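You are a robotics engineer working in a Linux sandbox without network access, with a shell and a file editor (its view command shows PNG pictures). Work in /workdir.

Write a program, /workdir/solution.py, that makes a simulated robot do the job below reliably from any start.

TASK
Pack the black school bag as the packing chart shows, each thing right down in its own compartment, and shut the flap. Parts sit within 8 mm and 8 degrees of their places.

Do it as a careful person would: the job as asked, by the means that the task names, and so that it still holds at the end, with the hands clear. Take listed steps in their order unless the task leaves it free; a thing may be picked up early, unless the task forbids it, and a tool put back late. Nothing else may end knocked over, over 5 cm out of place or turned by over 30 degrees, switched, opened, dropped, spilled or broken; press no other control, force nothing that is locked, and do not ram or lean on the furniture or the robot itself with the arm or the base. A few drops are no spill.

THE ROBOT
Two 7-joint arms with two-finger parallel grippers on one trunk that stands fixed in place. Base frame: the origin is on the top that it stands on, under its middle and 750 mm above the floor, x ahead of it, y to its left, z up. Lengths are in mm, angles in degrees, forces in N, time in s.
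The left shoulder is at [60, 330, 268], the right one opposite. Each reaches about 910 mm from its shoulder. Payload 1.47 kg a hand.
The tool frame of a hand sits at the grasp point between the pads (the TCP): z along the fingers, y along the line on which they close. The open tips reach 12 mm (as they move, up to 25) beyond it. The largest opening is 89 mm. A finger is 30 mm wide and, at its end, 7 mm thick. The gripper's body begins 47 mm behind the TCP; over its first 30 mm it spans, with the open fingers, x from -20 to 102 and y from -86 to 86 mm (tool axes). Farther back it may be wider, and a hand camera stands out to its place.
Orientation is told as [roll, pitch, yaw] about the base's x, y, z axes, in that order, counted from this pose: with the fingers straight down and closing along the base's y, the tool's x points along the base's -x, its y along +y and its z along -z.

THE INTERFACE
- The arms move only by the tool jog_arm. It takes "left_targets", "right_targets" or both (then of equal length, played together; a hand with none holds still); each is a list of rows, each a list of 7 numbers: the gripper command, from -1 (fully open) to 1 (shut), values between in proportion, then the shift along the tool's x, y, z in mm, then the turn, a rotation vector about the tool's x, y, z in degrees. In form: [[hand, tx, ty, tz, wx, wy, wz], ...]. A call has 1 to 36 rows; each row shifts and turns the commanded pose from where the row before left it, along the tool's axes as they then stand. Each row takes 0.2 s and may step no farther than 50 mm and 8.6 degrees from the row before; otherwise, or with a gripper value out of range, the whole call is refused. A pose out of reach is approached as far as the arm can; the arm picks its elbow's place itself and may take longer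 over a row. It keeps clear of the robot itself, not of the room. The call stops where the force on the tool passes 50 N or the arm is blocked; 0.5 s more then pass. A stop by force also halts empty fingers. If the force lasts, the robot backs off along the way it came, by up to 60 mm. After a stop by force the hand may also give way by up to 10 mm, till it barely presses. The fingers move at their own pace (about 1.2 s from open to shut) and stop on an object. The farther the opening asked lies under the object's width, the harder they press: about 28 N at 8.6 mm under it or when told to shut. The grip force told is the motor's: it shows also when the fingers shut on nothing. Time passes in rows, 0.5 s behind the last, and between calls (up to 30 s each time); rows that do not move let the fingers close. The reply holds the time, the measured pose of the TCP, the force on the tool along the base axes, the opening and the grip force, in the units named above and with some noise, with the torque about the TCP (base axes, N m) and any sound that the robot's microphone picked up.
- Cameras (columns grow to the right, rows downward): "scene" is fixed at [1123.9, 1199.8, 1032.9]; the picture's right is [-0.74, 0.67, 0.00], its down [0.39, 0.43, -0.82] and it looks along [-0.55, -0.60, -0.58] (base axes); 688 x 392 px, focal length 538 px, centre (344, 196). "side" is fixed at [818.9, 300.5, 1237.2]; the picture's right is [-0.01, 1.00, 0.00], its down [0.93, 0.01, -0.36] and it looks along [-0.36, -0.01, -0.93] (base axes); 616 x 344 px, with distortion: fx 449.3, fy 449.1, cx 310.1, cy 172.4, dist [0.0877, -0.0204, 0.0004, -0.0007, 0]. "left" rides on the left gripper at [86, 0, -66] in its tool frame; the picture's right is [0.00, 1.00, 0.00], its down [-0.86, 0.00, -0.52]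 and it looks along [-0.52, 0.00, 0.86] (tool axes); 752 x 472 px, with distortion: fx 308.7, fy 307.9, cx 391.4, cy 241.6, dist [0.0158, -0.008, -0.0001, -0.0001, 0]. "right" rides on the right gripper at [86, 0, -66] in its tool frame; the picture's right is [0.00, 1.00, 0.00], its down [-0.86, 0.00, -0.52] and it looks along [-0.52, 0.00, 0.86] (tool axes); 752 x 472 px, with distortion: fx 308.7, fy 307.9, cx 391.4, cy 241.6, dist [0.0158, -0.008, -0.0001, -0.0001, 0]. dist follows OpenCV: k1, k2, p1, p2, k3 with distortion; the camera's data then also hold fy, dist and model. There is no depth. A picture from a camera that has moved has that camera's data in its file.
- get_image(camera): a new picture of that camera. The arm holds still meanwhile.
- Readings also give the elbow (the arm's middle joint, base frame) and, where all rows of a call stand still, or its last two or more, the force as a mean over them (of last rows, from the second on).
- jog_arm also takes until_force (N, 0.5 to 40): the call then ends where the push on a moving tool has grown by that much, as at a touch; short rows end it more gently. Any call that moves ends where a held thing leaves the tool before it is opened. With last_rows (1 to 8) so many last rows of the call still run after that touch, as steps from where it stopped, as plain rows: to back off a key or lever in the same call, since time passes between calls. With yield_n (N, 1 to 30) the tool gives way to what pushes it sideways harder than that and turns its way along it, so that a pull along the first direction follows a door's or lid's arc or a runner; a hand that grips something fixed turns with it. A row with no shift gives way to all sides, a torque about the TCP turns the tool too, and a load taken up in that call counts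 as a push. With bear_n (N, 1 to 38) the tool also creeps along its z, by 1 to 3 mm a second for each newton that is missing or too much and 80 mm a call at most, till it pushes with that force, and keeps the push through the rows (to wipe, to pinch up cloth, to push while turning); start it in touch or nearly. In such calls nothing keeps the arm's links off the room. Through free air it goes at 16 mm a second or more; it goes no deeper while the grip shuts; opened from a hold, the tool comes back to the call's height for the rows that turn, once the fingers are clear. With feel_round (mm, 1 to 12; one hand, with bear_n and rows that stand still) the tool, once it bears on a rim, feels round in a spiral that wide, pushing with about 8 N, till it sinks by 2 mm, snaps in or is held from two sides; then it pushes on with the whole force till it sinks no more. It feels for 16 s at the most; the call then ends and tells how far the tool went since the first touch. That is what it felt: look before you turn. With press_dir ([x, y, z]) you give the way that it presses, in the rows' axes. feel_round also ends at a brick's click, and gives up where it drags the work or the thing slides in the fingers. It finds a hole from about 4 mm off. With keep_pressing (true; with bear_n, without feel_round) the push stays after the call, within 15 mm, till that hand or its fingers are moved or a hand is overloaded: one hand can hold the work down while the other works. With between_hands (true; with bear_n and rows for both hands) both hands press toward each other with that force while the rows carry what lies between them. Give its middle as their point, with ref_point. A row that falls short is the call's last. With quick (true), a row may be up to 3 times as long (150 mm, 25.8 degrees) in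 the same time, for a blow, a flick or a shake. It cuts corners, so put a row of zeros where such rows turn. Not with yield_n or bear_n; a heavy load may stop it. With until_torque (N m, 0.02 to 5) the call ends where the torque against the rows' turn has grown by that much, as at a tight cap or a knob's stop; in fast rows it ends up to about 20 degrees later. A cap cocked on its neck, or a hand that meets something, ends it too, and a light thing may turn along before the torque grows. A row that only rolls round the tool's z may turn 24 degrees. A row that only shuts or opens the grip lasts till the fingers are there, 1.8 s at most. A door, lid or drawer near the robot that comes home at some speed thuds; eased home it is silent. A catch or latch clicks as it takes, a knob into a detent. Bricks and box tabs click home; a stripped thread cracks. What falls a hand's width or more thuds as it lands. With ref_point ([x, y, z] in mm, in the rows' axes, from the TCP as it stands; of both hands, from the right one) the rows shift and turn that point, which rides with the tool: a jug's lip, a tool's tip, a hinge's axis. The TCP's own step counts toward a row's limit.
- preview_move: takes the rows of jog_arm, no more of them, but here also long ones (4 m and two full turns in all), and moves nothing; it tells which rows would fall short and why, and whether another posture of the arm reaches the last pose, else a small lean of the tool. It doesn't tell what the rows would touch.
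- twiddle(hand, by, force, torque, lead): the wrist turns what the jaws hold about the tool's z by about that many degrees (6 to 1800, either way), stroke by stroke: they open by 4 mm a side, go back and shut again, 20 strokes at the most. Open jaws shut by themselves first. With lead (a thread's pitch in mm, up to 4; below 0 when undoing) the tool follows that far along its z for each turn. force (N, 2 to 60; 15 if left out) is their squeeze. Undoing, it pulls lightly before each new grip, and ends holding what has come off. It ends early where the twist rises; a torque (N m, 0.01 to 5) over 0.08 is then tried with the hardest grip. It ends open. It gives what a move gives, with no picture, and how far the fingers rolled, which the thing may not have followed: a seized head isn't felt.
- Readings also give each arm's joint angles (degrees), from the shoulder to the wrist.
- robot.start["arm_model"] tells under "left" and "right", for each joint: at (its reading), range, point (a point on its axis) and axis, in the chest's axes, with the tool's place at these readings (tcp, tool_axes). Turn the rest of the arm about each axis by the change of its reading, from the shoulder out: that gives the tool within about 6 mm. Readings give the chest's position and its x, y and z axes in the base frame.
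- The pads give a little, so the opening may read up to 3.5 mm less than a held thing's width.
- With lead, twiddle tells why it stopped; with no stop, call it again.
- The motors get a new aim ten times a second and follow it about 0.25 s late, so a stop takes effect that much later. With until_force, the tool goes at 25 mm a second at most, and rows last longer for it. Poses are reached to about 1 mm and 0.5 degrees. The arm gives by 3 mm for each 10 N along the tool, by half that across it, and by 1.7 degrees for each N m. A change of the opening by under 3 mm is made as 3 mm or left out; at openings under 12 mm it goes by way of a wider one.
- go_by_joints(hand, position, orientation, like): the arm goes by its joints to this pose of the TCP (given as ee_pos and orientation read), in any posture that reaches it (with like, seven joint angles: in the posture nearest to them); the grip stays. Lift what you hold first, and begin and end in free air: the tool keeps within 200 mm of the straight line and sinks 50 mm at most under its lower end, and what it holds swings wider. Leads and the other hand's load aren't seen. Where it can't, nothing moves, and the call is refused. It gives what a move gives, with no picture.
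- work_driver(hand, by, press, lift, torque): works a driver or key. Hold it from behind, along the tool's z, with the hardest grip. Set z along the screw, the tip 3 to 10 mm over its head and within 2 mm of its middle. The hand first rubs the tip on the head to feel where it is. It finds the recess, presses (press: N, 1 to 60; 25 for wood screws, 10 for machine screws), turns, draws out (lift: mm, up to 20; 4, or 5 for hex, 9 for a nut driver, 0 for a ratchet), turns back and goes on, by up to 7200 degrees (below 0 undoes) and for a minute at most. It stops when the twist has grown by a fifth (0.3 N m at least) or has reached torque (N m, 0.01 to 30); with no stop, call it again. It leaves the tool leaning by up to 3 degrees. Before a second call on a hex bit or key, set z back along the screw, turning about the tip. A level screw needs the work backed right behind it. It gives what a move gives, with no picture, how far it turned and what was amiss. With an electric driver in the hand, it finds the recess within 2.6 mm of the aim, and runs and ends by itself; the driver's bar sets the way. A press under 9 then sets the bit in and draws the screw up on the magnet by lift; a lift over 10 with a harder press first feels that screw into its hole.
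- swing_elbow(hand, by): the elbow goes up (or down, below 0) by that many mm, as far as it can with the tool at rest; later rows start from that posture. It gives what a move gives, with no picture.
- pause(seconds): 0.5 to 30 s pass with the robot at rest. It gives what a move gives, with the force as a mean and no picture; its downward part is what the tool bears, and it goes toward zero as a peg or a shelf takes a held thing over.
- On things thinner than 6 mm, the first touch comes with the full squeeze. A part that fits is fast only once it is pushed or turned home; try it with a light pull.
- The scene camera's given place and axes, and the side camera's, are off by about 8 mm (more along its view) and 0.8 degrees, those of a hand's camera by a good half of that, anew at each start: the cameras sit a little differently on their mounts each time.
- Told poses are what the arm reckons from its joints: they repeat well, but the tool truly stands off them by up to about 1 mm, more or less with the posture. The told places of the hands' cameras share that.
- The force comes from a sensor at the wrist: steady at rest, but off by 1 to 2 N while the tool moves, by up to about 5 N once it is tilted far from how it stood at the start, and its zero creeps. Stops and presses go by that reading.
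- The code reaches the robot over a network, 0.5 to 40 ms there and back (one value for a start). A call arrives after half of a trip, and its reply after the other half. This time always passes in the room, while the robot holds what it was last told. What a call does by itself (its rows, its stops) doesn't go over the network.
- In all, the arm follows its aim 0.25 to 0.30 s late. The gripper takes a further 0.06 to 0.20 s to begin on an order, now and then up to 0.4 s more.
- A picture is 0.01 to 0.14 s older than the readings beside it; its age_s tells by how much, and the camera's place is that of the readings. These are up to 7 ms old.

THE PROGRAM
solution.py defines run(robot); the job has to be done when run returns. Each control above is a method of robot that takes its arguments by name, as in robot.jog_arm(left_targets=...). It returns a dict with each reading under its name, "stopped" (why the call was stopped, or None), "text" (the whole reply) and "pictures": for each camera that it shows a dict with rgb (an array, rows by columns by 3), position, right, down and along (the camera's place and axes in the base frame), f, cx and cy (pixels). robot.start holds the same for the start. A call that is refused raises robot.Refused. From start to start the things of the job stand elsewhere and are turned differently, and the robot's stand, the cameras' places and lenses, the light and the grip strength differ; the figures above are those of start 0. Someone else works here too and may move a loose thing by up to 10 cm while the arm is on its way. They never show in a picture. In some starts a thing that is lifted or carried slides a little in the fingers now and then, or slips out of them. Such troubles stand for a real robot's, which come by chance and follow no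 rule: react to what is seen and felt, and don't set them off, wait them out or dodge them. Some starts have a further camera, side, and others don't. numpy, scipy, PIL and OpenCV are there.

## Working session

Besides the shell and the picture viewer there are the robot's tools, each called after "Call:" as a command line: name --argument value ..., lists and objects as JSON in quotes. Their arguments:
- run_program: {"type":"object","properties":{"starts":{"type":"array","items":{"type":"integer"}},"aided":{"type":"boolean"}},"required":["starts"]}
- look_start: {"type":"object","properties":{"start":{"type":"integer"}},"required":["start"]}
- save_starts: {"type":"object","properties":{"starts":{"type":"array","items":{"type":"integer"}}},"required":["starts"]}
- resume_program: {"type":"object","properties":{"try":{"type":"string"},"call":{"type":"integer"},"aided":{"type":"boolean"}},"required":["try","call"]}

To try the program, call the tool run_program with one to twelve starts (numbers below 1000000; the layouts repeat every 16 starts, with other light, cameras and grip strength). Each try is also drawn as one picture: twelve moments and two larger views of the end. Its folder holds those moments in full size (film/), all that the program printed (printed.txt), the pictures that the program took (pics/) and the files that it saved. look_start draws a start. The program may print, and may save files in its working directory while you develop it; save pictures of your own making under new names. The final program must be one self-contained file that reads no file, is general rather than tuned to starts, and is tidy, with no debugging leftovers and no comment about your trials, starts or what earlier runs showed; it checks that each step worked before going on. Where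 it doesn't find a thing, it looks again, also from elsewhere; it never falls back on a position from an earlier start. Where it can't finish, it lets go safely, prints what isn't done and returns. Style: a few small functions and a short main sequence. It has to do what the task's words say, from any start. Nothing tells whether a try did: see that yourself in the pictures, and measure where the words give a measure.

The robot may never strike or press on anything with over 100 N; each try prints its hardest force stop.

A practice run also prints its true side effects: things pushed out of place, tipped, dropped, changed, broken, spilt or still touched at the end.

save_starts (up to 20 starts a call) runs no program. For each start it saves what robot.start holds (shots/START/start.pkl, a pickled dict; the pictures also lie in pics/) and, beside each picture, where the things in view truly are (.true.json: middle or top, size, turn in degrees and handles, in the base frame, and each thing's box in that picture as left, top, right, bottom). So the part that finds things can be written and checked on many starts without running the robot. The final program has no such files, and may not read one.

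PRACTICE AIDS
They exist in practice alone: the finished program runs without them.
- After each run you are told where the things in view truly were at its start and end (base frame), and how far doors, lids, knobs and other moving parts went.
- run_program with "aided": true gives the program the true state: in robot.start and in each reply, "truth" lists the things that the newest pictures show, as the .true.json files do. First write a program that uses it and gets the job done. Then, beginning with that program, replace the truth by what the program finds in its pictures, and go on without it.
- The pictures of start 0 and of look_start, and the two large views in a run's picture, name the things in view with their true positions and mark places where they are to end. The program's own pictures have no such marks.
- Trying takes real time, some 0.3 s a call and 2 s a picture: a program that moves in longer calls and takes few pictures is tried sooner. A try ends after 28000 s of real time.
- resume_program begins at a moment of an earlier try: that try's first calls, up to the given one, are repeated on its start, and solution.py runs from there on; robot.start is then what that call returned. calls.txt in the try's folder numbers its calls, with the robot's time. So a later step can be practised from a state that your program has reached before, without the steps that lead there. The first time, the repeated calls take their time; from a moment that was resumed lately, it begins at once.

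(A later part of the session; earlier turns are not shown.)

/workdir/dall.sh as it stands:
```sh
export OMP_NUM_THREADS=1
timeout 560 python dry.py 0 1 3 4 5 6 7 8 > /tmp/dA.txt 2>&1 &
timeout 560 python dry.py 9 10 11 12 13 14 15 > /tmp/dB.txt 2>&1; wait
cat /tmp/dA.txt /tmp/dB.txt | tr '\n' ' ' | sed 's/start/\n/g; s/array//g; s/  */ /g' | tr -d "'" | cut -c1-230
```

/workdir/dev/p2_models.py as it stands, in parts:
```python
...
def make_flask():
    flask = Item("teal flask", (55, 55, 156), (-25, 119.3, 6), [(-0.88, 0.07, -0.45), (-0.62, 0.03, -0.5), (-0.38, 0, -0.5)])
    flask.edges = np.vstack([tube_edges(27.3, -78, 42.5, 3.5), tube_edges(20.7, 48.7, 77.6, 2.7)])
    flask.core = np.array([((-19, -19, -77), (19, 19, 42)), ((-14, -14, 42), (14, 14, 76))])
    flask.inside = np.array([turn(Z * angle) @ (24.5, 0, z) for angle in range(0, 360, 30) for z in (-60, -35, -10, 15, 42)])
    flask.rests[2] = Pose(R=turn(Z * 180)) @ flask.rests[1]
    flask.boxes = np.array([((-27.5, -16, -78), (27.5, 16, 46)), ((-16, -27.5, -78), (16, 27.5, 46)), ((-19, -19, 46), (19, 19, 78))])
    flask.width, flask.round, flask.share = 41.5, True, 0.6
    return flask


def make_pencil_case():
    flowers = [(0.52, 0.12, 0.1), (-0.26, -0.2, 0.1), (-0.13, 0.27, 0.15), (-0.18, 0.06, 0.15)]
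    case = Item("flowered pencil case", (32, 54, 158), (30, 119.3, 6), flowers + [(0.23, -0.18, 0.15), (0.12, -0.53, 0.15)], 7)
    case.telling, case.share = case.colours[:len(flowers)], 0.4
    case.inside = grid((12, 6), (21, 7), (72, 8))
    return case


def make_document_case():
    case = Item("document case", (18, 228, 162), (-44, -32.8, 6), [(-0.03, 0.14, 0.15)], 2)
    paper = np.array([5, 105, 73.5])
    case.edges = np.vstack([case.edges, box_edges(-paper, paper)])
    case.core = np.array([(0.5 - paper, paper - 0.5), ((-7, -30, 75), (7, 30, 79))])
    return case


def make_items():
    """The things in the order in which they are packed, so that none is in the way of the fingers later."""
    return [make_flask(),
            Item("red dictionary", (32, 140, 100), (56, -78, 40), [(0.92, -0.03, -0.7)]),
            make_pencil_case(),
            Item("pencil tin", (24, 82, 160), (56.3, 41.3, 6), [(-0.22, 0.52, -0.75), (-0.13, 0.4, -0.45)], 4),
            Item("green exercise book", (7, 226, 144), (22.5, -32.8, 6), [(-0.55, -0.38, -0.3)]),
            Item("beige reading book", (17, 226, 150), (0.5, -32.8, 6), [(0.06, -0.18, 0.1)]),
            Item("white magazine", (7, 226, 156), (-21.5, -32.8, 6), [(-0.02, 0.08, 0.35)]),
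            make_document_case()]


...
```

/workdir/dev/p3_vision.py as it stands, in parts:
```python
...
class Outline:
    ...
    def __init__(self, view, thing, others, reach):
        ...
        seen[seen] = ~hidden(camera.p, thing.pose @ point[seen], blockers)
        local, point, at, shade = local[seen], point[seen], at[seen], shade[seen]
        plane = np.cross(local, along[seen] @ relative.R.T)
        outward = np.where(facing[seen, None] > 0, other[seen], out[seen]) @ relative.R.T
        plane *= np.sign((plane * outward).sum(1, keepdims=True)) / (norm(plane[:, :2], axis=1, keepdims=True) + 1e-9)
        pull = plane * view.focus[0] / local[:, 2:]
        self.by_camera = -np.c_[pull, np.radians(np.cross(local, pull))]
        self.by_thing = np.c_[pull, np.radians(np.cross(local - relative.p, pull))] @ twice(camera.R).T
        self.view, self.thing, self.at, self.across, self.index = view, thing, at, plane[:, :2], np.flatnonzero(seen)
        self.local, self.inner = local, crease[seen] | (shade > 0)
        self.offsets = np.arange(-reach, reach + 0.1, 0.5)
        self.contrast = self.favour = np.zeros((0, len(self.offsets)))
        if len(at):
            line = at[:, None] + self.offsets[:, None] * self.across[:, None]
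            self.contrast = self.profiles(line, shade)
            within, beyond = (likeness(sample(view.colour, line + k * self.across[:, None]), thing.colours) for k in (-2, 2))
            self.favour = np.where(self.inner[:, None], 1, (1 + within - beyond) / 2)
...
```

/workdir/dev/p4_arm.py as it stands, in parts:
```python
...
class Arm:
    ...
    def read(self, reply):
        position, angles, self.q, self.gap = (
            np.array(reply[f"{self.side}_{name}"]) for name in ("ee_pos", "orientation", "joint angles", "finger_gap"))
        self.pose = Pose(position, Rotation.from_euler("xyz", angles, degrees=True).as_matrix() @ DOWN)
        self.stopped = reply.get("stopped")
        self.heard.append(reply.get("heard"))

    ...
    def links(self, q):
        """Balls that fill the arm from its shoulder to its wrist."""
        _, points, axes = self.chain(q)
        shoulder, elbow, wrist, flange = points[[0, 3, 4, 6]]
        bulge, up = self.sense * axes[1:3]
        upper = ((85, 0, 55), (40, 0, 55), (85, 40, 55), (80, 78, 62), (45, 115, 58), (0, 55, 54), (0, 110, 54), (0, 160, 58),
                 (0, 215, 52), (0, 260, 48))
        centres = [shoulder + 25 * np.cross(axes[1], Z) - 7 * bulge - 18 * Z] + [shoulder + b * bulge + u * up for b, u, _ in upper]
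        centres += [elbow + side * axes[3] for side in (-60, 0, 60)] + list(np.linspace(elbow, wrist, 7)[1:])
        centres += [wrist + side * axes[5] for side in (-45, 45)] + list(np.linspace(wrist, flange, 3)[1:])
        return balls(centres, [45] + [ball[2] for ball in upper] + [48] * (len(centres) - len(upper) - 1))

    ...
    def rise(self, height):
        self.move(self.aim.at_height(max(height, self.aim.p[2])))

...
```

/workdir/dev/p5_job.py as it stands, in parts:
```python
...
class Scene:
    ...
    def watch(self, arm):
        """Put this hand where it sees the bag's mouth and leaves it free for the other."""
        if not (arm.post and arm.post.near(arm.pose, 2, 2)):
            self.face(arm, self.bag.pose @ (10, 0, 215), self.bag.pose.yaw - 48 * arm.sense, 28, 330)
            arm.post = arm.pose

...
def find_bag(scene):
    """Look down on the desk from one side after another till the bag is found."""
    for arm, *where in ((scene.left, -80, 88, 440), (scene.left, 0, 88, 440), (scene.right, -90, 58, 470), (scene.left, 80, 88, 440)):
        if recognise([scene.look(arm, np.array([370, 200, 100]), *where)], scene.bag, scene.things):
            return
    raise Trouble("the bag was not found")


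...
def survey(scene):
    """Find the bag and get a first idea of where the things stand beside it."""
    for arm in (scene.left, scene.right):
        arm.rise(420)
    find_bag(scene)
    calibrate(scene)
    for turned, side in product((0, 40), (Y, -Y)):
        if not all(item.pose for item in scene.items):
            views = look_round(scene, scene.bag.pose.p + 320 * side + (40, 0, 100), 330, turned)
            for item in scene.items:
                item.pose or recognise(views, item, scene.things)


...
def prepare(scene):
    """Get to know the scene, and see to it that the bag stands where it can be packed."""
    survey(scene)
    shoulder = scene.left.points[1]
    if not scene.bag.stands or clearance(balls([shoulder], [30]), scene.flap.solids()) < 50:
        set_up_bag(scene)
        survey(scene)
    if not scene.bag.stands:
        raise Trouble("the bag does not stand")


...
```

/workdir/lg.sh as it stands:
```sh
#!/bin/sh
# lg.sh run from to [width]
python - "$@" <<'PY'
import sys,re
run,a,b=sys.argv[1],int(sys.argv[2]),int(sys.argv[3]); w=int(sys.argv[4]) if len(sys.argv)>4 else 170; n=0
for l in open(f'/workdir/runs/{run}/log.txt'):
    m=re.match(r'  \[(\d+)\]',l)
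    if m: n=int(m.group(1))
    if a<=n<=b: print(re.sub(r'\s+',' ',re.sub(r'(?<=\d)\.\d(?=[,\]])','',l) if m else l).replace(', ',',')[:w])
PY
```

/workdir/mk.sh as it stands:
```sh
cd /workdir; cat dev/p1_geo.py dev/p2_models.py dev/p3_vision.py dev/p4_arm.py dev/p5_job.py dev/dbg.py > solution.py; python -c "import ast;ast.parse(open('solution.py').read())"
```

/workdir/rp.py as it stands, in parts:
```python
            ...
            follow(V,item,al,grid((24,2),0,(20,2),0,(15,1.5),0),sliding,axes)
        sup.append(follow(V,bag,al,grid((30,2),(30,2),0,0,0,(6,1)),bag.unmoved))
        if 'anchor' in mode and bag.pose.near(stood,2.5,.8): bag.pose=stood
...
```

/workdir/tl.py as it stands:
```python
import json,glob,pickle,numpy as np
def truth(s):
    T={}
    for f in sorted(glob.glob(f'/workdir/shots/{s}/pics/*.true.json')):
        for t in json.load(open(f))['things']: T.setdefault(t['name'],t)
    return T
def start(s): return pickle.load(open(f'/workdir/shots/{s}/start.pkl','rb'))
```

```bash
cd /workdir && sed -i 's/    shoulder = scene.left.points\[1\]/    shoulder = scene.left.points[0]/' dev/p5_job.py && export OMP_NUM_THREADS=1 && (timeout 300 python dry.py 12 > /tmp/dA.txt 2>&1 &); timeout 400 python dry.py 2 5 v 2>&1 | sed 's/array//g; s/  */ /g' | grep -vE 'pick|lead|press' | cut -c1-220; cat /tmp/dA.txt
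```

```text
start 2 face left routes 3 swings 1 q [-18. 34. 0. 40. -1. 108. -33.] t 0.1
 set_up_bag right routes 6 swings 3 q [ 30. 20. 47. 126. -109. 60. 54.] t 0.7
 face left routes 6 swings 1 q [-22. -34. -1. 118. 29. 101. -98.] t 0.0
 face left routes 6 swings 1 q [ -12. -25. 0. 129. 23. 84. -111.] t 1.0
 face left routes 30 swings 1 q [ 10. -42. 0. 139. 7. 72. -31.] t 0.5
prepare: the left arm finds no free way
 face left routes 30 swings 1 q [-22. -34. -1. 118. 29. 101. -98.] t 4.1
 face left routes 6 swings 1 q [ -12. -25. 0. 129. 23. 84. -111.] t 1.1
 face left routes 30 swings 1 q [ 10. -42. 0. 139. 7. 72. -31.] t 0.5
prepare: the left arm finds no free way
 face left routes 30 swings 1 q [-22. -34. -1. 118. 29. 101. -98.] t 4.1
 face left routes 6 swings 1 q [ -12. -25. 0. 129. 23. 84. -111.] t 1.0
 face left routes 30 swings 1 q [ 10. -42. 0. 139. 7. 72. -31.] t 0.5
prepare: the left arm finds no free way
Not done: nothing is packed.
 calls 42 cpu 14 worst 10 ['rise', 'survey', 'prepare'] []
start 5 face left routes 30 swings 1 q [ 27. -34. -15. 113. 8. 93. -65.] t 6.0
 face left routes 30 swings 1 q [ 5. -40. 0. 137. 12. 80. -74.] t 2.1
 face left routes 30 swings 1 q [ -6. -33. 19. 129. 10. 83. 20.] t 3.7
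 face left routes 30 swings 1 q [ -6. -30. 16. 110. 3. 98. 76.] t 4.1
 face left routes 30 swings 1 q [ -8. 5. -15. 91. 28. 117. 43.] t 1.6
 face right routes 3 swings 1 q [27. 19. -0. 77. 41. 95. 77.] t 0.1
 face left routes 30 swings 1 q [ -8. -35. -18. 130. -9. 74. -7.] t 2.6
 face left routes 30 swings 1 q [ -6. -28. -9. 126. -16. 80. 78.] t 2.9
 set_up_bag right routes 1 swings 1 q [ 59. 22. -0. 88. 0. 70. -43.] t 0.0
 face left routes 16 swings 1 q [-24. -30. -2. 107. 30. 109. -97.] t 1.5
prepare: the left arm finds no free way
 face left routes 16 swings 1 q [-24. -30. -2. 107. 30. 109. -97.] t 0.8
prepare: the left arm finds no free way
 face left routes 16 swings 1 q [-24. -30. -2. 107. 30. 109. -97.] t 0.8
prepare: the left arm finds no free way
Not done: nothing is packed.
 calls 34 cpu 26 worst 3 ['enter', 'enter', 'face'] [('left', ([ 6., -17., 0., 117., 0., 80., -174.]), ['rise', 'survey', 'prepare']), ('right', ([ 56., 35., -1., 41., 0., 104., -46.]), ['rise', 'survey', 'prepare']), ('
start 12 prepare: the left arm finds no free way
prepare: the left arm finds no free way
prepare: the left arm finds no free way
Not done: nothing is packed.
   calls 37 cpu 13 worst 7 ['enter', 'enter', 'face'] [('right', array([ 56.,  35.,  -0.,  46.,   0.,  99., -48.]), ['rise', 'survey', 'prepare']), ('right', array([ 56.,  35.,  -0.,  46.,   0.,  99., -48.]), ['rise', 'survey', 'prepare']), ('right', array([ 56.,  35.,  -0.,  46.,   0.,  99., -48.]), ['rise', 'survey', 'prepare'])]
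```

```bash
cd /workdir && python - <<'E'
def sub(p,a,b):
    s=open(p).read(); assert a in s,a; open(p,'w').write(s.replace(a,b))
J='dev/p5_job.py'
sub(J,'''        arm.rise(420)
    find_bag(scene)
''','''        arm.rise(420)
    if scene.bag.pose:
        scene.watch(scene.right)
    find_bag(scene)
''')
E
export OMP_NUM_THREADS=1 && (timeout 300 python dry.py 12 5 > /tmp/dA.txt 2>&1 &); timeout 400 python dry.py 2 v 2>&1 | sed 's/array//g; s/  */ /g' | grep -vE 'pick|lead|press' | cut -c1-220; sleep 45; cut -c1-200 /tmp/dA.txt
```

```text
start 2 face left routes 3 swings 1 q [-18. 34. 0. 40. -1. 108. -33.] t 0.1
 set_up_bag right routes 6 swings 3 q [ 30. 20. 47. 126. -109. 60. 54.] t 0.8
re 2 face left routes 30 swings 1 q [ 4. 3. -25. 116. 0. 63. -22.] t 7.6
 stand_up left routes 1 swings 1 q [ -37. 18. 1. 104. 17. 74. -136.] t 0.1
 stand_up left routes 1 swings 1 q [ -4. 32. 4. 73. -53. 123. -54.] t 0.0
Done.
 calls 218 cpu 13 worst 8 ['withdraw', 'set_down', 'stand_up'] []
start 12 te 32 re 2 fl 0 pe 0 gr 5 be 17 wh 17 do 37 Done.
   calls 219 cpu 10 worst 7 ['enter', 'enter', 'face'] [('right', array([ 56.,  35.,  -0.,  46.,   0.,  99., -48.]), ['rise', 'survey', 'prepare'])]
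start 5 te 41 re 2 fl 0 pe 0 gr 5 be 17 wh 17 do 37 Done.
   calls 217 cpu 28 worst 3 ['enter', 'enter', 'face'] [('left', array([   6.,  -17.,    0.,  117.,    0.,   80., -174.]), ['rise', 'survey', 'prepare']), ('right', array([ 56.,  35.,  -1.,  41.,   0.
```

```bash
cd /workdir && sed -i 's/bag.unmoved/bag.nudge/g' rp.py && sh mk.sh
```

```text
(no output)
```

Call:
run_program --starts '[2,5,0,11]' --aided true

```text
start 2: the program ran to its end; ended at 595 s after 349 calls; force stops 0; side effects: none; picture: runs/019_start2/film.png
truly, at the start (base frame, mm): school bag middle [463.0, 211.0, 97.0], turned 85.0 degrees; frosted document case middle [296.0, -112.0, 89.0], turned 74.0 degrees; white magazine middle [343.0, -125.0, 86.0], turned 74.0 degrees; beige reading book middle [389.0, -138.0, 83.0], turned 74.0 degrees; green exercise book middle [435.0, -151.0, 80.0], turned 74.0 degrees; red dictionary middle [407.0, 500.0, 54.0], turned 87.0 degrees; small pencil tin middle [481.0, -163.0, 88.0], turned 74.0 degrees; small teal flask middle [347.0, 577.0, 82.0], turned 87.0 degrees; flowered pencil case middle [488.0, 505.0, 20.0], turned 177.0 degrees; school bag flap middle [265.0, 228.0, 41.0], turned to 149.9 degrees (shut 0.0, open 150.0); book rack middle [389.0, -138.0, 28.0], turned 74.0 degrees; school things tray middle [423.0, 515.0, 6.0], turned 87.0 degrees
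truly, at the end (base frame, mm): school bag middle [364.0, 205.0, 87.0], turned 85.0 degrees; frosted document case middle [317.0, 177.0, 87.0], turned 85.0 degrees; white magazine middle [339.0, 174.0, 84.0], turned 85.0 degrees; beige reading book middle [363.0, 172.0, 81.0], turned 85.0 degrees; green exercise book middle [384.0, 171.0, 78.0], turned 85.0 degrees; red dictionary middle [413.0, 124.0, 90.0], turned 85.0 degrees; small pencil tin middle [427.0, 242.0, 86.0], turned 85.0 degrees; small teal flask middle [352.0, 325.0, 84.0], turned 120.0 degrees; flowered pencil case middle [407.0, 321.0, 85.0], turned 85.0 degrees; school bag flap middle [404.0, 201.0, 162.0], turned to -0.0 degrees (shut 0.0, open 150.0); book rack middle [389.0, -138.0, 28.0], turned 74.0 degrees; school things tray middle [423.0, 515.0, 6.0], turned 87.0 degrees
truly, parts that move: school bag flap turns from 0 (shut) to 150 (open) degrees: 149.9 at the start, -0 to 150 on the way, -0 at the end
[251] blocked beige reading book | [312] pack: the document case is not in the fingers | [349] Done. cpu 93

start 5: the program ran to its end; ended at 554 s after 325 calls; force stops 0; side effects: none; picture: runs/019_start5/film.png
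truly, at the start (base frame, mm): school bag middle [338.0, 192.0, 87.0], turned 102.0 degrees; frosted document case middle [283.0, -139.0, 89.0], turned 89.0 degrees; white magazine middle [331.0, -139.0, 86.0], turned 89.0 degrees; beige reading book middle [379.0, -139.0, 83.0], turned 89.0 degrees; green exercise book middle [427.0, -140.0, 80.0], turned 89.0 degrees; red dictionary middle [359.0, 487.0, 54.0], turned 89.0 degrees; small pencil tin middle [475.0, -140.0, 88.0], turned 89.0 degrees; small teal flask middle [295.0, 562.0, 82.0], turned 89.0 degrees; flowered pencil case middle [439.0, 495.0, 20.0], turned 179.0 degrees; school bag flap middle [203.0, 164.0, 240.0], turned to 150.0 degrees (shut 0.0, open 150.0); school things tray middle [374.0, 502.0, 6.0], turned 89.0 degrees; book rack middle [379.0, -139.0, 28.0], turned 89.0 degrees
truly, at the end (base frame, mm): school bag middle [368.0, 193.0, 87.0], turned 101.0 degrees; frosted document case middle [331.0, 154.0, 87.0], turned 101.0 degrees; white magazine middle [352.0, 155.0, 84.0], turned 101.0 degrees; beige reading book middle [375.0, 162.0, 81.0], turned 101.0 degrees; green exercise book middle [396.0, 165.0, 78.0], turned 101.0 degrees; red dictionary middle [437.0, 127.0, 90.0], turned 101.0 degrees; small pencil tin middle [416.0, 245.0, 86.0], turned 101.0 degrees; small teal flask middle [320.0, 307.0, 84.0], turned 148.0 degrees; flowered pencil case middle [376.0, 317.0, 85.0], turned 101.0 degrees; school bag flap middle [408.0, 201.0, 162.0], turned to -0.0 degrees (shut 0.0, open 150.0); book rack middle [379.0, -139.0, 28.0], turned 89.0 degrees; school things tray middle [374.0, 502.0, 6.0], turned 89.0 degrees
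truly, parts that move: school bag flap turns from 0 (shut) to 150 (open) degrees: 150 at the start, -0 to 150 on the way, -0 at the end
[11] ['the left upper arm leant on something, up to 5 N'] | [325] Done. cpu 91

start 0: the program ran to its end; ended at 479 s after 294 calls; force stops 0; side effects: none; picture: runs/019_start0/film.png
truly, at the start (base frame, mm): school bag middle [340.0, 228.0, 87.0], turned 89.0 degrees; frosted document case middle [277.0, -102.0, 89.0], turned 91.0 degrees; white magazine middle [325.0, -101.0, 86.0], turned 91.0 degrees; beige reading book middle [373.0, -100.0, 83.0], turned 91.0 degrees; green exercise book middle [421.0, -99.0, 80.0], turned 91.0 degrees; red dictionary middle [336.0, 499.0, 54.0], turned 91.0 degrees; small pencil tin middle [469.0, -98.0, 88.0], turned 91.0 degrees; small teal flask middle [270.0, 571.0, 82.0], turned 91.0 degrees; flowered pencil case middle [416.0, 509.0, 20.0], turned -179.0 degrees; school bag flap middle [202.0, 229.0, 240.0], turned to 150.0 degrees (shut 0.0, open 150.0); school things tray middle [351.0, 514.0, 6.0], turned 91.0 degrees; book rack middle [373.0, -100.0, 28.0], turned 91.0 degrees
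truly, at the end (base frame, mm): school bag middle [340.0, 228.0, 87.0], turned 89.0 degrees; frosted document case middle [294.0, 197.0, 87.0], turned 89.0 degrees; white magazine middle [318.0, 195.0, 84.0], turned 89.0 degrees; beige reading book middle [340.0, 195.0, 81.0], turned 89.0 degrees; green exercise book middle [363.0, 195.0, 78.0], turned 89.0 degrees; red dictionary middle [395.0, 149.0, 90.0], turned 89.0 degrees; small pencil tin middle [395.0, 268.0, 86.0], turned 89.0 degrees; small teal flask middle [315.0, 348.0, 84.0], turned 163.0 degrees; flowered pencil case middle [372.0, 347.0, 85.0], turned 89.0 degrees; school bag flap middle [380.0, 227.0, 162.0], turned to -0.0 degrees (shut 0.0, open 150.0); book rack middle [373.0, -100.0, 28.0], turned 91.0 degrees; school things tray middle [351.0, 514.0, 6.0], turned 91.0 degrees
truly, parts that move: school bag flap turns from 0 (shut) to 150 (open) degrees: 150 at the start, -0 to 150 on the way, -0 at the end
[294] Done. cpu 68

start 11: the program ran to its end; ended at 488 s after 293 calls; force stops 0; side effects: none; picture: runs/019_start11/film.png
truly, at the start (base frame, mm): school bag middle [323.0, 205.0, 87.0], turned 85.0 degrees; frosted document case middle [283.0, -134.0, 89.0], turned 95.0 degrees; white magazine middle [330.0, -129.0, 86.0], turned 95.0 degrees; beige reading book middle [378.0, -124.0, 83.0], turned 95.0 degrees; green exercise book middle [426.0, -120.0, 80.0], turned 95.0 degrees; red dictionary middle [354.0, 491.0, 54.0], turned 85.0 degrees; small pencil tin middle [474.0, -115.0, 88.0], turned 95.0 degrees; small teal flask middle [295.0, 569.0, 82.0], turned 85.0 degrees; flowered pencil case middle [434.0, 493.0, 20.0], turned 175.0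 degrees; school bag flap middle [185.0, 216.0, 240.0], turned to 150.0 degrees (shut 0.0, open 150.0); school things tray middle [370.0, 505.0, 6.0], turned 85.0 degrees; book rack middle [378.0, -124.0, 28.0], turned 95.0 degrees
truly, at the end (base frame, mm): school bag middle [323.0, 205.0, 87.0], turned 85.0 degrees; frosted document case middle [277.0, 177.0, 87.0], turned 85.0 degrees; white magazine middle [299.0, 174.0, 84.0], turned 85.0 degrees; beige reading book middle [319.0, 170.0, 81.0], turned 86.0 degrees; green exercise book middle [343.0, 170.0, 78.0], turned 85.0 degrees; red dictionary middle [372.0, 123.0, 90.0], turned 85.0 degrees; small pencil tin middle [384.0, 241.0, 86.0], turned 86.0 degrees; small teal flask middle [308.0, 326.0, 84.0], turned 168.0 degrees; flowered pencil case middle [364.0, 322.0, 85.0], turned 85.0 degrees; school bag flap middle [363.0, 202.0, 162.0], turned to -0.0 degrees (shut 0.0, open 150.0); book rack middle [378.0, -124.0, 28.0], turned 95.0 degrees; school things tray middle [370.0, 505.0, 6.0], turned 85.0 degrees
truly, parts that move: school bag flap turns from 0 (shut) to 150 (open) degrees: 150 at the start, -0 to 150 on the way, -0 at the end
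[293] Done. cpu 81
```

View /workdir/runs/019_start2/film.png

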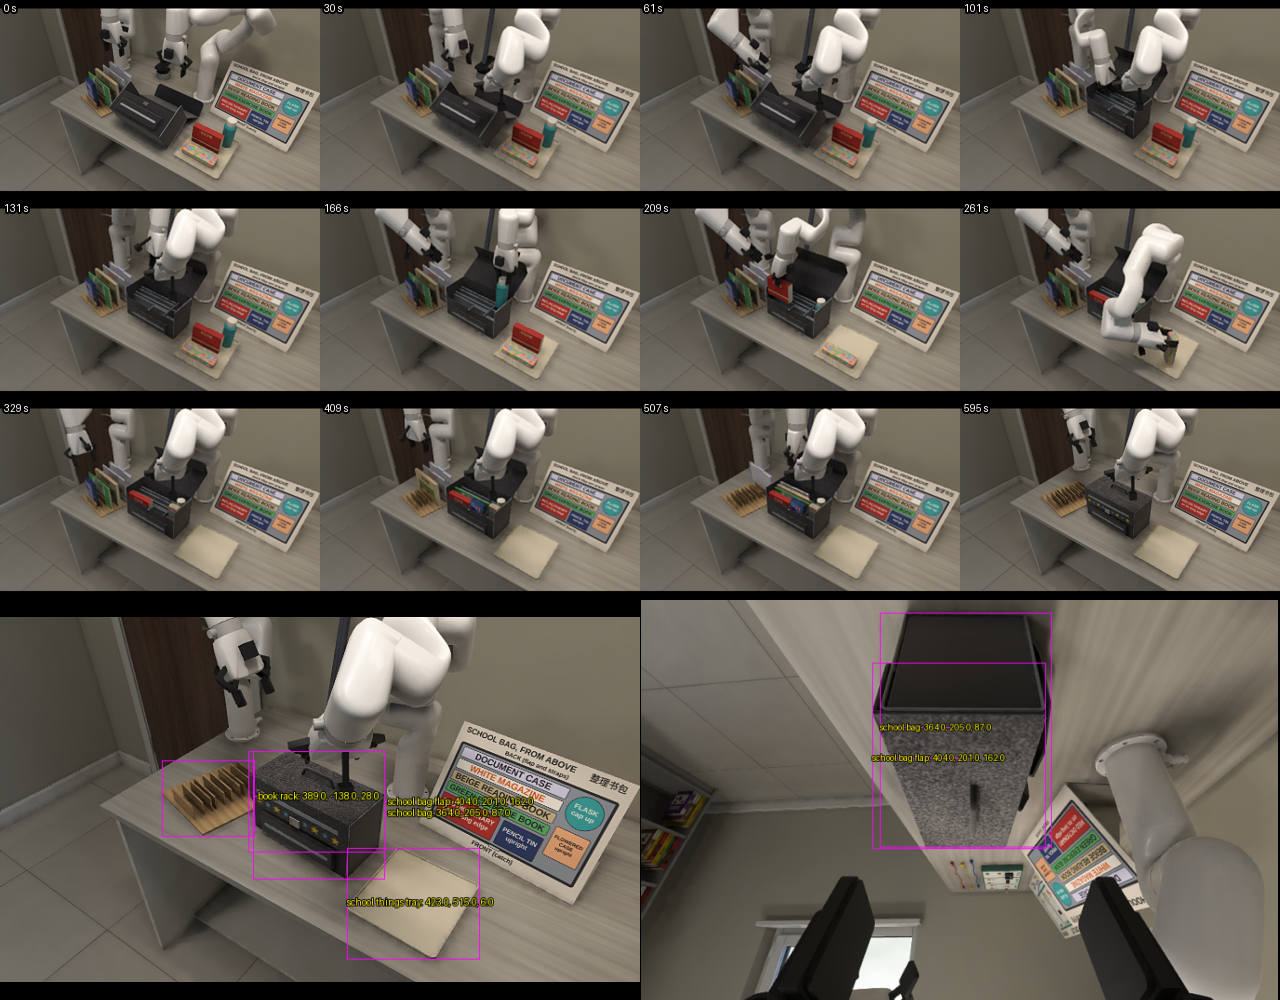

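```bash
cd /workdir && ./lg.sh 019_start2 26 42 190 | grep -v '^recog.*False'; echo; ./lg.sh 019_start2 245 256 170; echo; ./lg.sh 019_start5 1 12 170 | grep -v recog
```

```text
 [26] 63.9 go_b R [609,-136,402] [0,-1,145] F[0,0,0] gap 88.9 q[19,32,-1,43,2,106,54] 
 [28] 65.8 go_b R [574,-92,403] [0,12,105] F[0,0,0] gap 88.9 q[32,28,-2,51,-11,104,102] 
recognise pencil tin True 0.49 [ 482.2 -164. 84.2] [ 0.1 0.1 -16.3] ['27:0.68','29:0.45'] err [ 1.2 -1. -3.8] yaw 74.0 tilt 0 
recognise green exercise book True 0.82 [ 434.4 -151.9 75.6] [ 0.1 0.5 -15.3] ['27:0.92','29:0.90'] err [-0.6 -0.9 -4.4] yaw 74.0 tilt 0 
recognise beige reading book True 0.79 [ 388.7 -139.3 79.5] [ -0. 0.3 -15.2] ['27:0.88','29:0.86'] err [-0.3 -1.3 -3.5] yaw 74.0 tilt 0 
recognise white magazine True 0.66 [ 342.3 -126.7 82.5] [ -0.1 0.1 -15.1] ['27:0.69','29:0.77'] err [-0.7 -1.7 -3.5] yaw 74.0 tilt 0 
recognise document case True 0.59 [ 296.2 -114. 85.8] [ -0.1 0. -15. ] ['27:0.74','29:0.82'] err [ 0.2 -2. -3.2] yaw 74.0 tilt 0 
 [30] 81.6 go_b R [342,186,178] [64,5,-82] F[0,-0,0] gap 88.9 q[105,22,-30,119,-82,48,47] 
 [31] 83.6 jog_ R [343,186,178] [64,5,-82] F[0,0,0] gap 31.5 q[105,22,-30,119,-82,48,47] 
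follow take school bag 0.78 [543.1 207.4 59.4] [ -2.8 -64. -4.4] ['32:0.78'] err [2.2 3.1 0.5] yaw 85.0 tilt 64 
 [33] 84.9 jog_ R [403,185,150] [64,6,-82] F[0,0,0] gap 31.5 q[98,28,-32,114,-87,40,51] 
follow take school bag 0.7 [543.8 207. 59.4] [ -3. -64. -4.8] ['34:0.70'] err [2.9 3.3 0.5] yaw 85.0 tilt 64 
 [35] 87.9 jog_ R [444,182,130] [64,6,-82] F[0,0,0] gap 31.5 q[93,34,-33,110,-90,35,54] 
 [36] 90.1 jog_ R [445,182,129] [64,6,-82] F[-0,-1,0] gap 22.8 q[92,34,-32,110,-90,35,53] 
 T school bag -> [364.0,204.0,101.0] 85.0 1 
 T school bag flap -> [229.0,216.0,256.0] None None 150.0 
 [37] 94.9 jog_ R [383,171,128] [-0,13,-95] F[0,0,-8] gap 22.8 q[48,23,8,108,6,38,-34] 
 T school bag -> [364.0,204.0,94.0] 85.0 1 
 T school bag flap -> [229.0,215.0,250.0] None None 150.0 
 [38] 95.9 jog_ R [383,171,121] [-0,13,-95] F[0,0,-8] gap 22.8 q[47,24,9,108,7,37,-34] 
 T school bag -> [364.0,204.0,88.0] 85.0 1 
 T school bag flap -> [228.0,217.0,242.0] None None 150.0 
 [39] 97.5 jog_ R [383,171,116] [-0,13,-95] F[0,0,-7] gap 22.8 q[47,24,9,108,6,36,-34] ['stopped in row 6 (right hand): the force on the tool changed by as much as was asked; the '] 
 T school bag flap -> [226.0,218.0,240.0] None None 150.0 
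 [40] 99.5 jog_ R [382,171,115] [-0,14,-95] F[0,0,0] gap 30.8 q[47,24,9,109,6,36,-34] 
 [41] 100.9 jog_ R [382,157,174] [-0,14,-95] F[0,0,0] gap 30.8 q[46,17,9,108,7,43,-35] 
 [42] 102.5 jog_ R [382,156,329] [-0,13,-95] F[0,0,0] gap 30.8 q[45,11,10,90,6,67,-32] 

 [246] 431.2 jog_ R [361,173,345] [0,0,-95] F[0,0,-4] gap 16.8 q[46,25,19,66,-8,90,-21] 
 T beige reading book -> [363.0,174.0,213.0] 85.0 1 
 [247] 434.0 jog_ R [362,174,291] [0,0,-95] F[0,0,-4] gap 16.8 q[45,23,19,77,-8,80,-21] 
follow regard beige reading book 0.9 [362.1 173.6 211.8] [ 0.4 -0.1 -5. ] ['248:0.88','249:0.78'] err [-0.9 -0.4 -1.2] yaw 85.0 tilt 1 
follow track_bag school bag 0.9 [363.7 205.3 -0. ] [-0. -0. -5.1] ['248:0.90','249:0.75'] err [-0.3 0.3 -0. ] yaw 85.0 tilt 0 
regard beige reading book slide [0.2 0.2 0.9 0.3 0. 0.1] err [-0.8 -0.9 -1.1] yaw 85.0 tilt 1 bag err [-0.2 0.3 0. ] yaw 85.0 tilt 0 
 T beige reading book -> [363.0,174.0,204.0] 85.0 1 
 [250] 435.8 jog_ R [362,174,283] [0,0,-95] F[0,0,-4] gap 16.8 q[45,23,19,79,-8,79,-21] 
 T beige reading book -> [362.0,174.0,187.0] 85.0 0 
 [251] 438.4 jog_ R [362,174,264] [0,0,-95] F[0,0,-4] gap 16.8 q[44,23,19,82,-8,76,-21] ['stopped in row 10 (right hand): the force on the tool changed by as much as was 
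lower beige reading book False [ 0.5 0.9 104.1 0.2 0. 0.1] err [-0.1 -0.5 -1.9] yaw 85.0 tilt 0 
 T beige reading book -> [362.0,173.0,277.0] 85.0 1 
 [252] 440.7 jog_ R [362,174,355] [0,0,-95] F[0,0,-4] gap 16.8 q[46,26,19,63,-8,92,-21] 
follow regard beige reading book 0.88 [362. 173.2 275.8] [ 0.2 -0.1 -5. ] ['253:0.86','254:0.78'] err [ 0. 0.2 -1.2] yaw 85.0 tilt 1 
follow track_bag school bag 0.92 [363.3 205.2 -0. ] [-0. -0. -5.1] ['253:0.93','254:0.55'] err [-0.7 0.2 -0. ] yaw 85.0 tilt 0 
regard beige reading book slide [ 0.2 0.3 -0. -0.1 -0.1 -0.2] err [ 0.1 0.1 -1.2] yaw 85.0 tilt 1 bag err [-0.2 0.3 0. ] yaw 85.0 tilt 0 
 T beige reading book -> [362.0,172.0,268.0] 85.0 1 
 [255] 442.1 jog_ R [361,173,346] [0,0,-95] F[0,0,-3] gap 16.8 q[46,25,19,66,-8,90,-21] 
 T beige reading book -> [362.0,172.0,214.0] 85.0 0 
 [256] 444.9 jog_ R [361,173,292] [0,0,-95] F[0,0,-4] gap 16.8 q[44,23,20,77,-8,81,-21] 
follow regard beige reading book 0.9 [361.4 172.7 212. ] [ 0.3 -0.1 -5.1] ['257:0.88','258:0.78'] err [-0.6 0.7 -2. ] yaw 85.0 tilt 0 
follow track_bag school bag 0.9 [363.4 205.4 -0. ] [-0. -0. -5.1] ['257:0.89','258:0.81'] err [-0.6 0.4 -0. ] yaw 85.0 tilt 0 
regard beige reading book slide [-0.2 -0.1 -0.3 0.2 -0. 0.1] err [-0.6 0.2 -2. ] yaw 85.0 tilt 0 bag err [-0.2 0.3 0. ] yaw 85.0 tilt 0 
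 T beige reading book -> [362.0,173.0,205.0] 85.0 0 

 [1] 1.2 jog_ L [448,288,418] [0,0,0] F[0,0,-0] gap 88.8 q[6,-14,0,100,0,94,-174] 
 [2] 2.4 jog_ R [550,-330,419] [0,-0,-0] F[0,-0,-0] gap 88.8 q[114,-27,-89,77,-28,102,-160] 
 [3] 11.2 go_b L [361,245,450] [0,18,99] F[0,0,0] gap 88.8 q[3,-32,-1,112,17,96,-76] 
 [5] 20.6 go_b L [339,295,313] [0,24,101] F[0,0,0] gap 88.8 q[-2,-43,-8,142,19,79,-89] 
 [7] 23.9 go_b L [367,227,326] [0,-0,-168] F[0,0,0] gap 88.8 q[-7,-32,19,128,10,83,20] 
 [9] 27.3 go_b L [355,219,326] [0,5,-78] F[0,0,-0] gap 88.8 q[-2,-32,19,128,5,85,115] 
 T school bag flap -> [202.0,168.0,240.0] None None 150.0 
 [11] 29.9 go_b L [443,351,378] [-0,-42,-120] F[-0,0,0] gap 88.8 q[-10,6,-12,90,29,117,43] ['the left upper arm leant on something,up to 5 N'] 
 [12] 36.5 go_b R [369,152,326] [0,-0,101] F[0,0,0] gap 88.8 q[57,20,0,75,0,85,135] 
```

```bash
cd /workdir && python - <<'E'
def sub(p,a,b):
    s=open(p).read(); assert a in s,a; open(p,'w').write(s.replace(a,b))
M='dev/p2_models.py'
sub(M,"(-25, 119.3, 6)","(-25, 119.7, 6)"); sub(M,"(30, 119.3, 6)","(30, 119.7, 6)"); sub(M,"(-44, -32.8, 6)","(-44.2, -33, 6)")
sub(M,"(56, -78, 40)","(56, -78.3, 40)"); sub(M,"(56.3, 41.3, 6)","(56.2, 41.5, 6)"); sub(M,"(22.5, -32.8, 6)","(22.2, -33, 6)")
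sub(M,"(0.5, -32.8, 6)","(0.2, -33, 6)"); sub(M,"(-21.5, -32.8, 6)","(-21.7, -33, 6)")
sub('dev/p4_arm.py',"(85, 0, 55), (40, 0, 55)","(85, 0, 57), (40, 0, 58)")
sub('dev/p3_vision.py',"self.view, self.thing, self.at, self.across, self.index = view, thing, at, plane[:, :2], np.flatnonzero(seen)","self.view, self.thing, self.at, self.across = view, thing, at, plane[:, :2]")
E
sed -i 's/^timeout 560 python dry.py 0 1 3/timeout 560 python dry.py 0 1 2 3/' dall.sh; sh dall.sh | cut -c1-110; sh mk.sh
```

```text
 0 te 41 re 0 fl 0 pe 0 gr 5 be 17 wh 17 do 37 Done. calls 194 cpu 18 worst 7 [feel, take, stand_up] [] 
 1 te 41 re 0 fl 0 pe 0 gr 5 be 17 wh 17 do 40 Done. calls 195 cpu 29 worst 8 [enter, enter, face] [] 
 2 te 32 re 2 fl 0 pe 0 gr 5 be 17 wh 17 do 37 Done. calls 218 cpu 17 worst 8 [withdraw, set_down, stand_up] [
 3 te 32 re 0 fl 0 pe 0 gr 5 be 17 wh 17 do 37 Done. calls 194 cpu 18 worst 7 [enter, enter, face] [] 
 4 te 36 re 0 fl 0 pe 0 gr 5 be 21 wh 21 do 40 Done. calls 193 cpu 33 worst 3 [withdraw, set_down, stand_up] [
 5 te 41 re 2 fl 0 pe 0 gr 5 be 17 wh 17 do 37 Done. calls 217 cpu 32 worst 3 [enter, enter, face] [(left, ([ 
 6 te 41 re 0 fl 0 pe 0 gr 5 be 17 wh 17 do 37 Done. calls 194 cpu 14 worst 6 [withdraw, set_down, stand_up] [
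 7 te 41 re 0 fl 0 pe 0 gr 5 be 17 wh 17 do 37 Done. calls 194 cpu 15 worst 9 [enter, enter, face] [] 
 8 te 41 re 0 fl 0 pe 0 gr 5 be 17 wh 17 do 40 Done. calls 194 cpu 16 worst 9 [withdraw, set_down, stand_up] [
 9 te 41 re 0 fl 0 pe 0 gr 5 be 21 wh 21 do 40 Done. calls 193 cpu 58 worst 10 [enter, enter, face] [(right, (
 10 te 32 re 0 fl 0 pe 0 gr 5 be 17 wh 17 do 37 Done. calls 194 cpu 16 worst 8 [enter, enter, pick] [] 
 11 te 36 re 0 fl 0 pe 0 gr 5 be 17 wh 17 do 40 Done. calls 193 cpu 24 worst 7 [enter, enter, face] [] 
 12 te 32 re 2 fl 0 pe 0 gr 5 be 17 wh 17 do 37 Done. calls 219 cpu 12 worst 7 [enter, enter, face] [(right, (
 13 te 32 re 0 fl 0 pe 0 gr 5 be 17 wh 17 do 37 Done. calls 194 cpu 27 worst 9 [enter, enter, face] [] 
 14 te 41 re 0 fl 0 pe 0 gr 5 be 17 wh 17 do 37 Done. calls 194 cpu 16 worst 6 [withdraw, set_down, stand_up] 
 15 te 32 re 0 fl 0 pe 0 gr 5 be 17 wh 17 do 37 Done. calls 196 cpu 15 worst 6 [withdraw, set_down, stand_up] 
```

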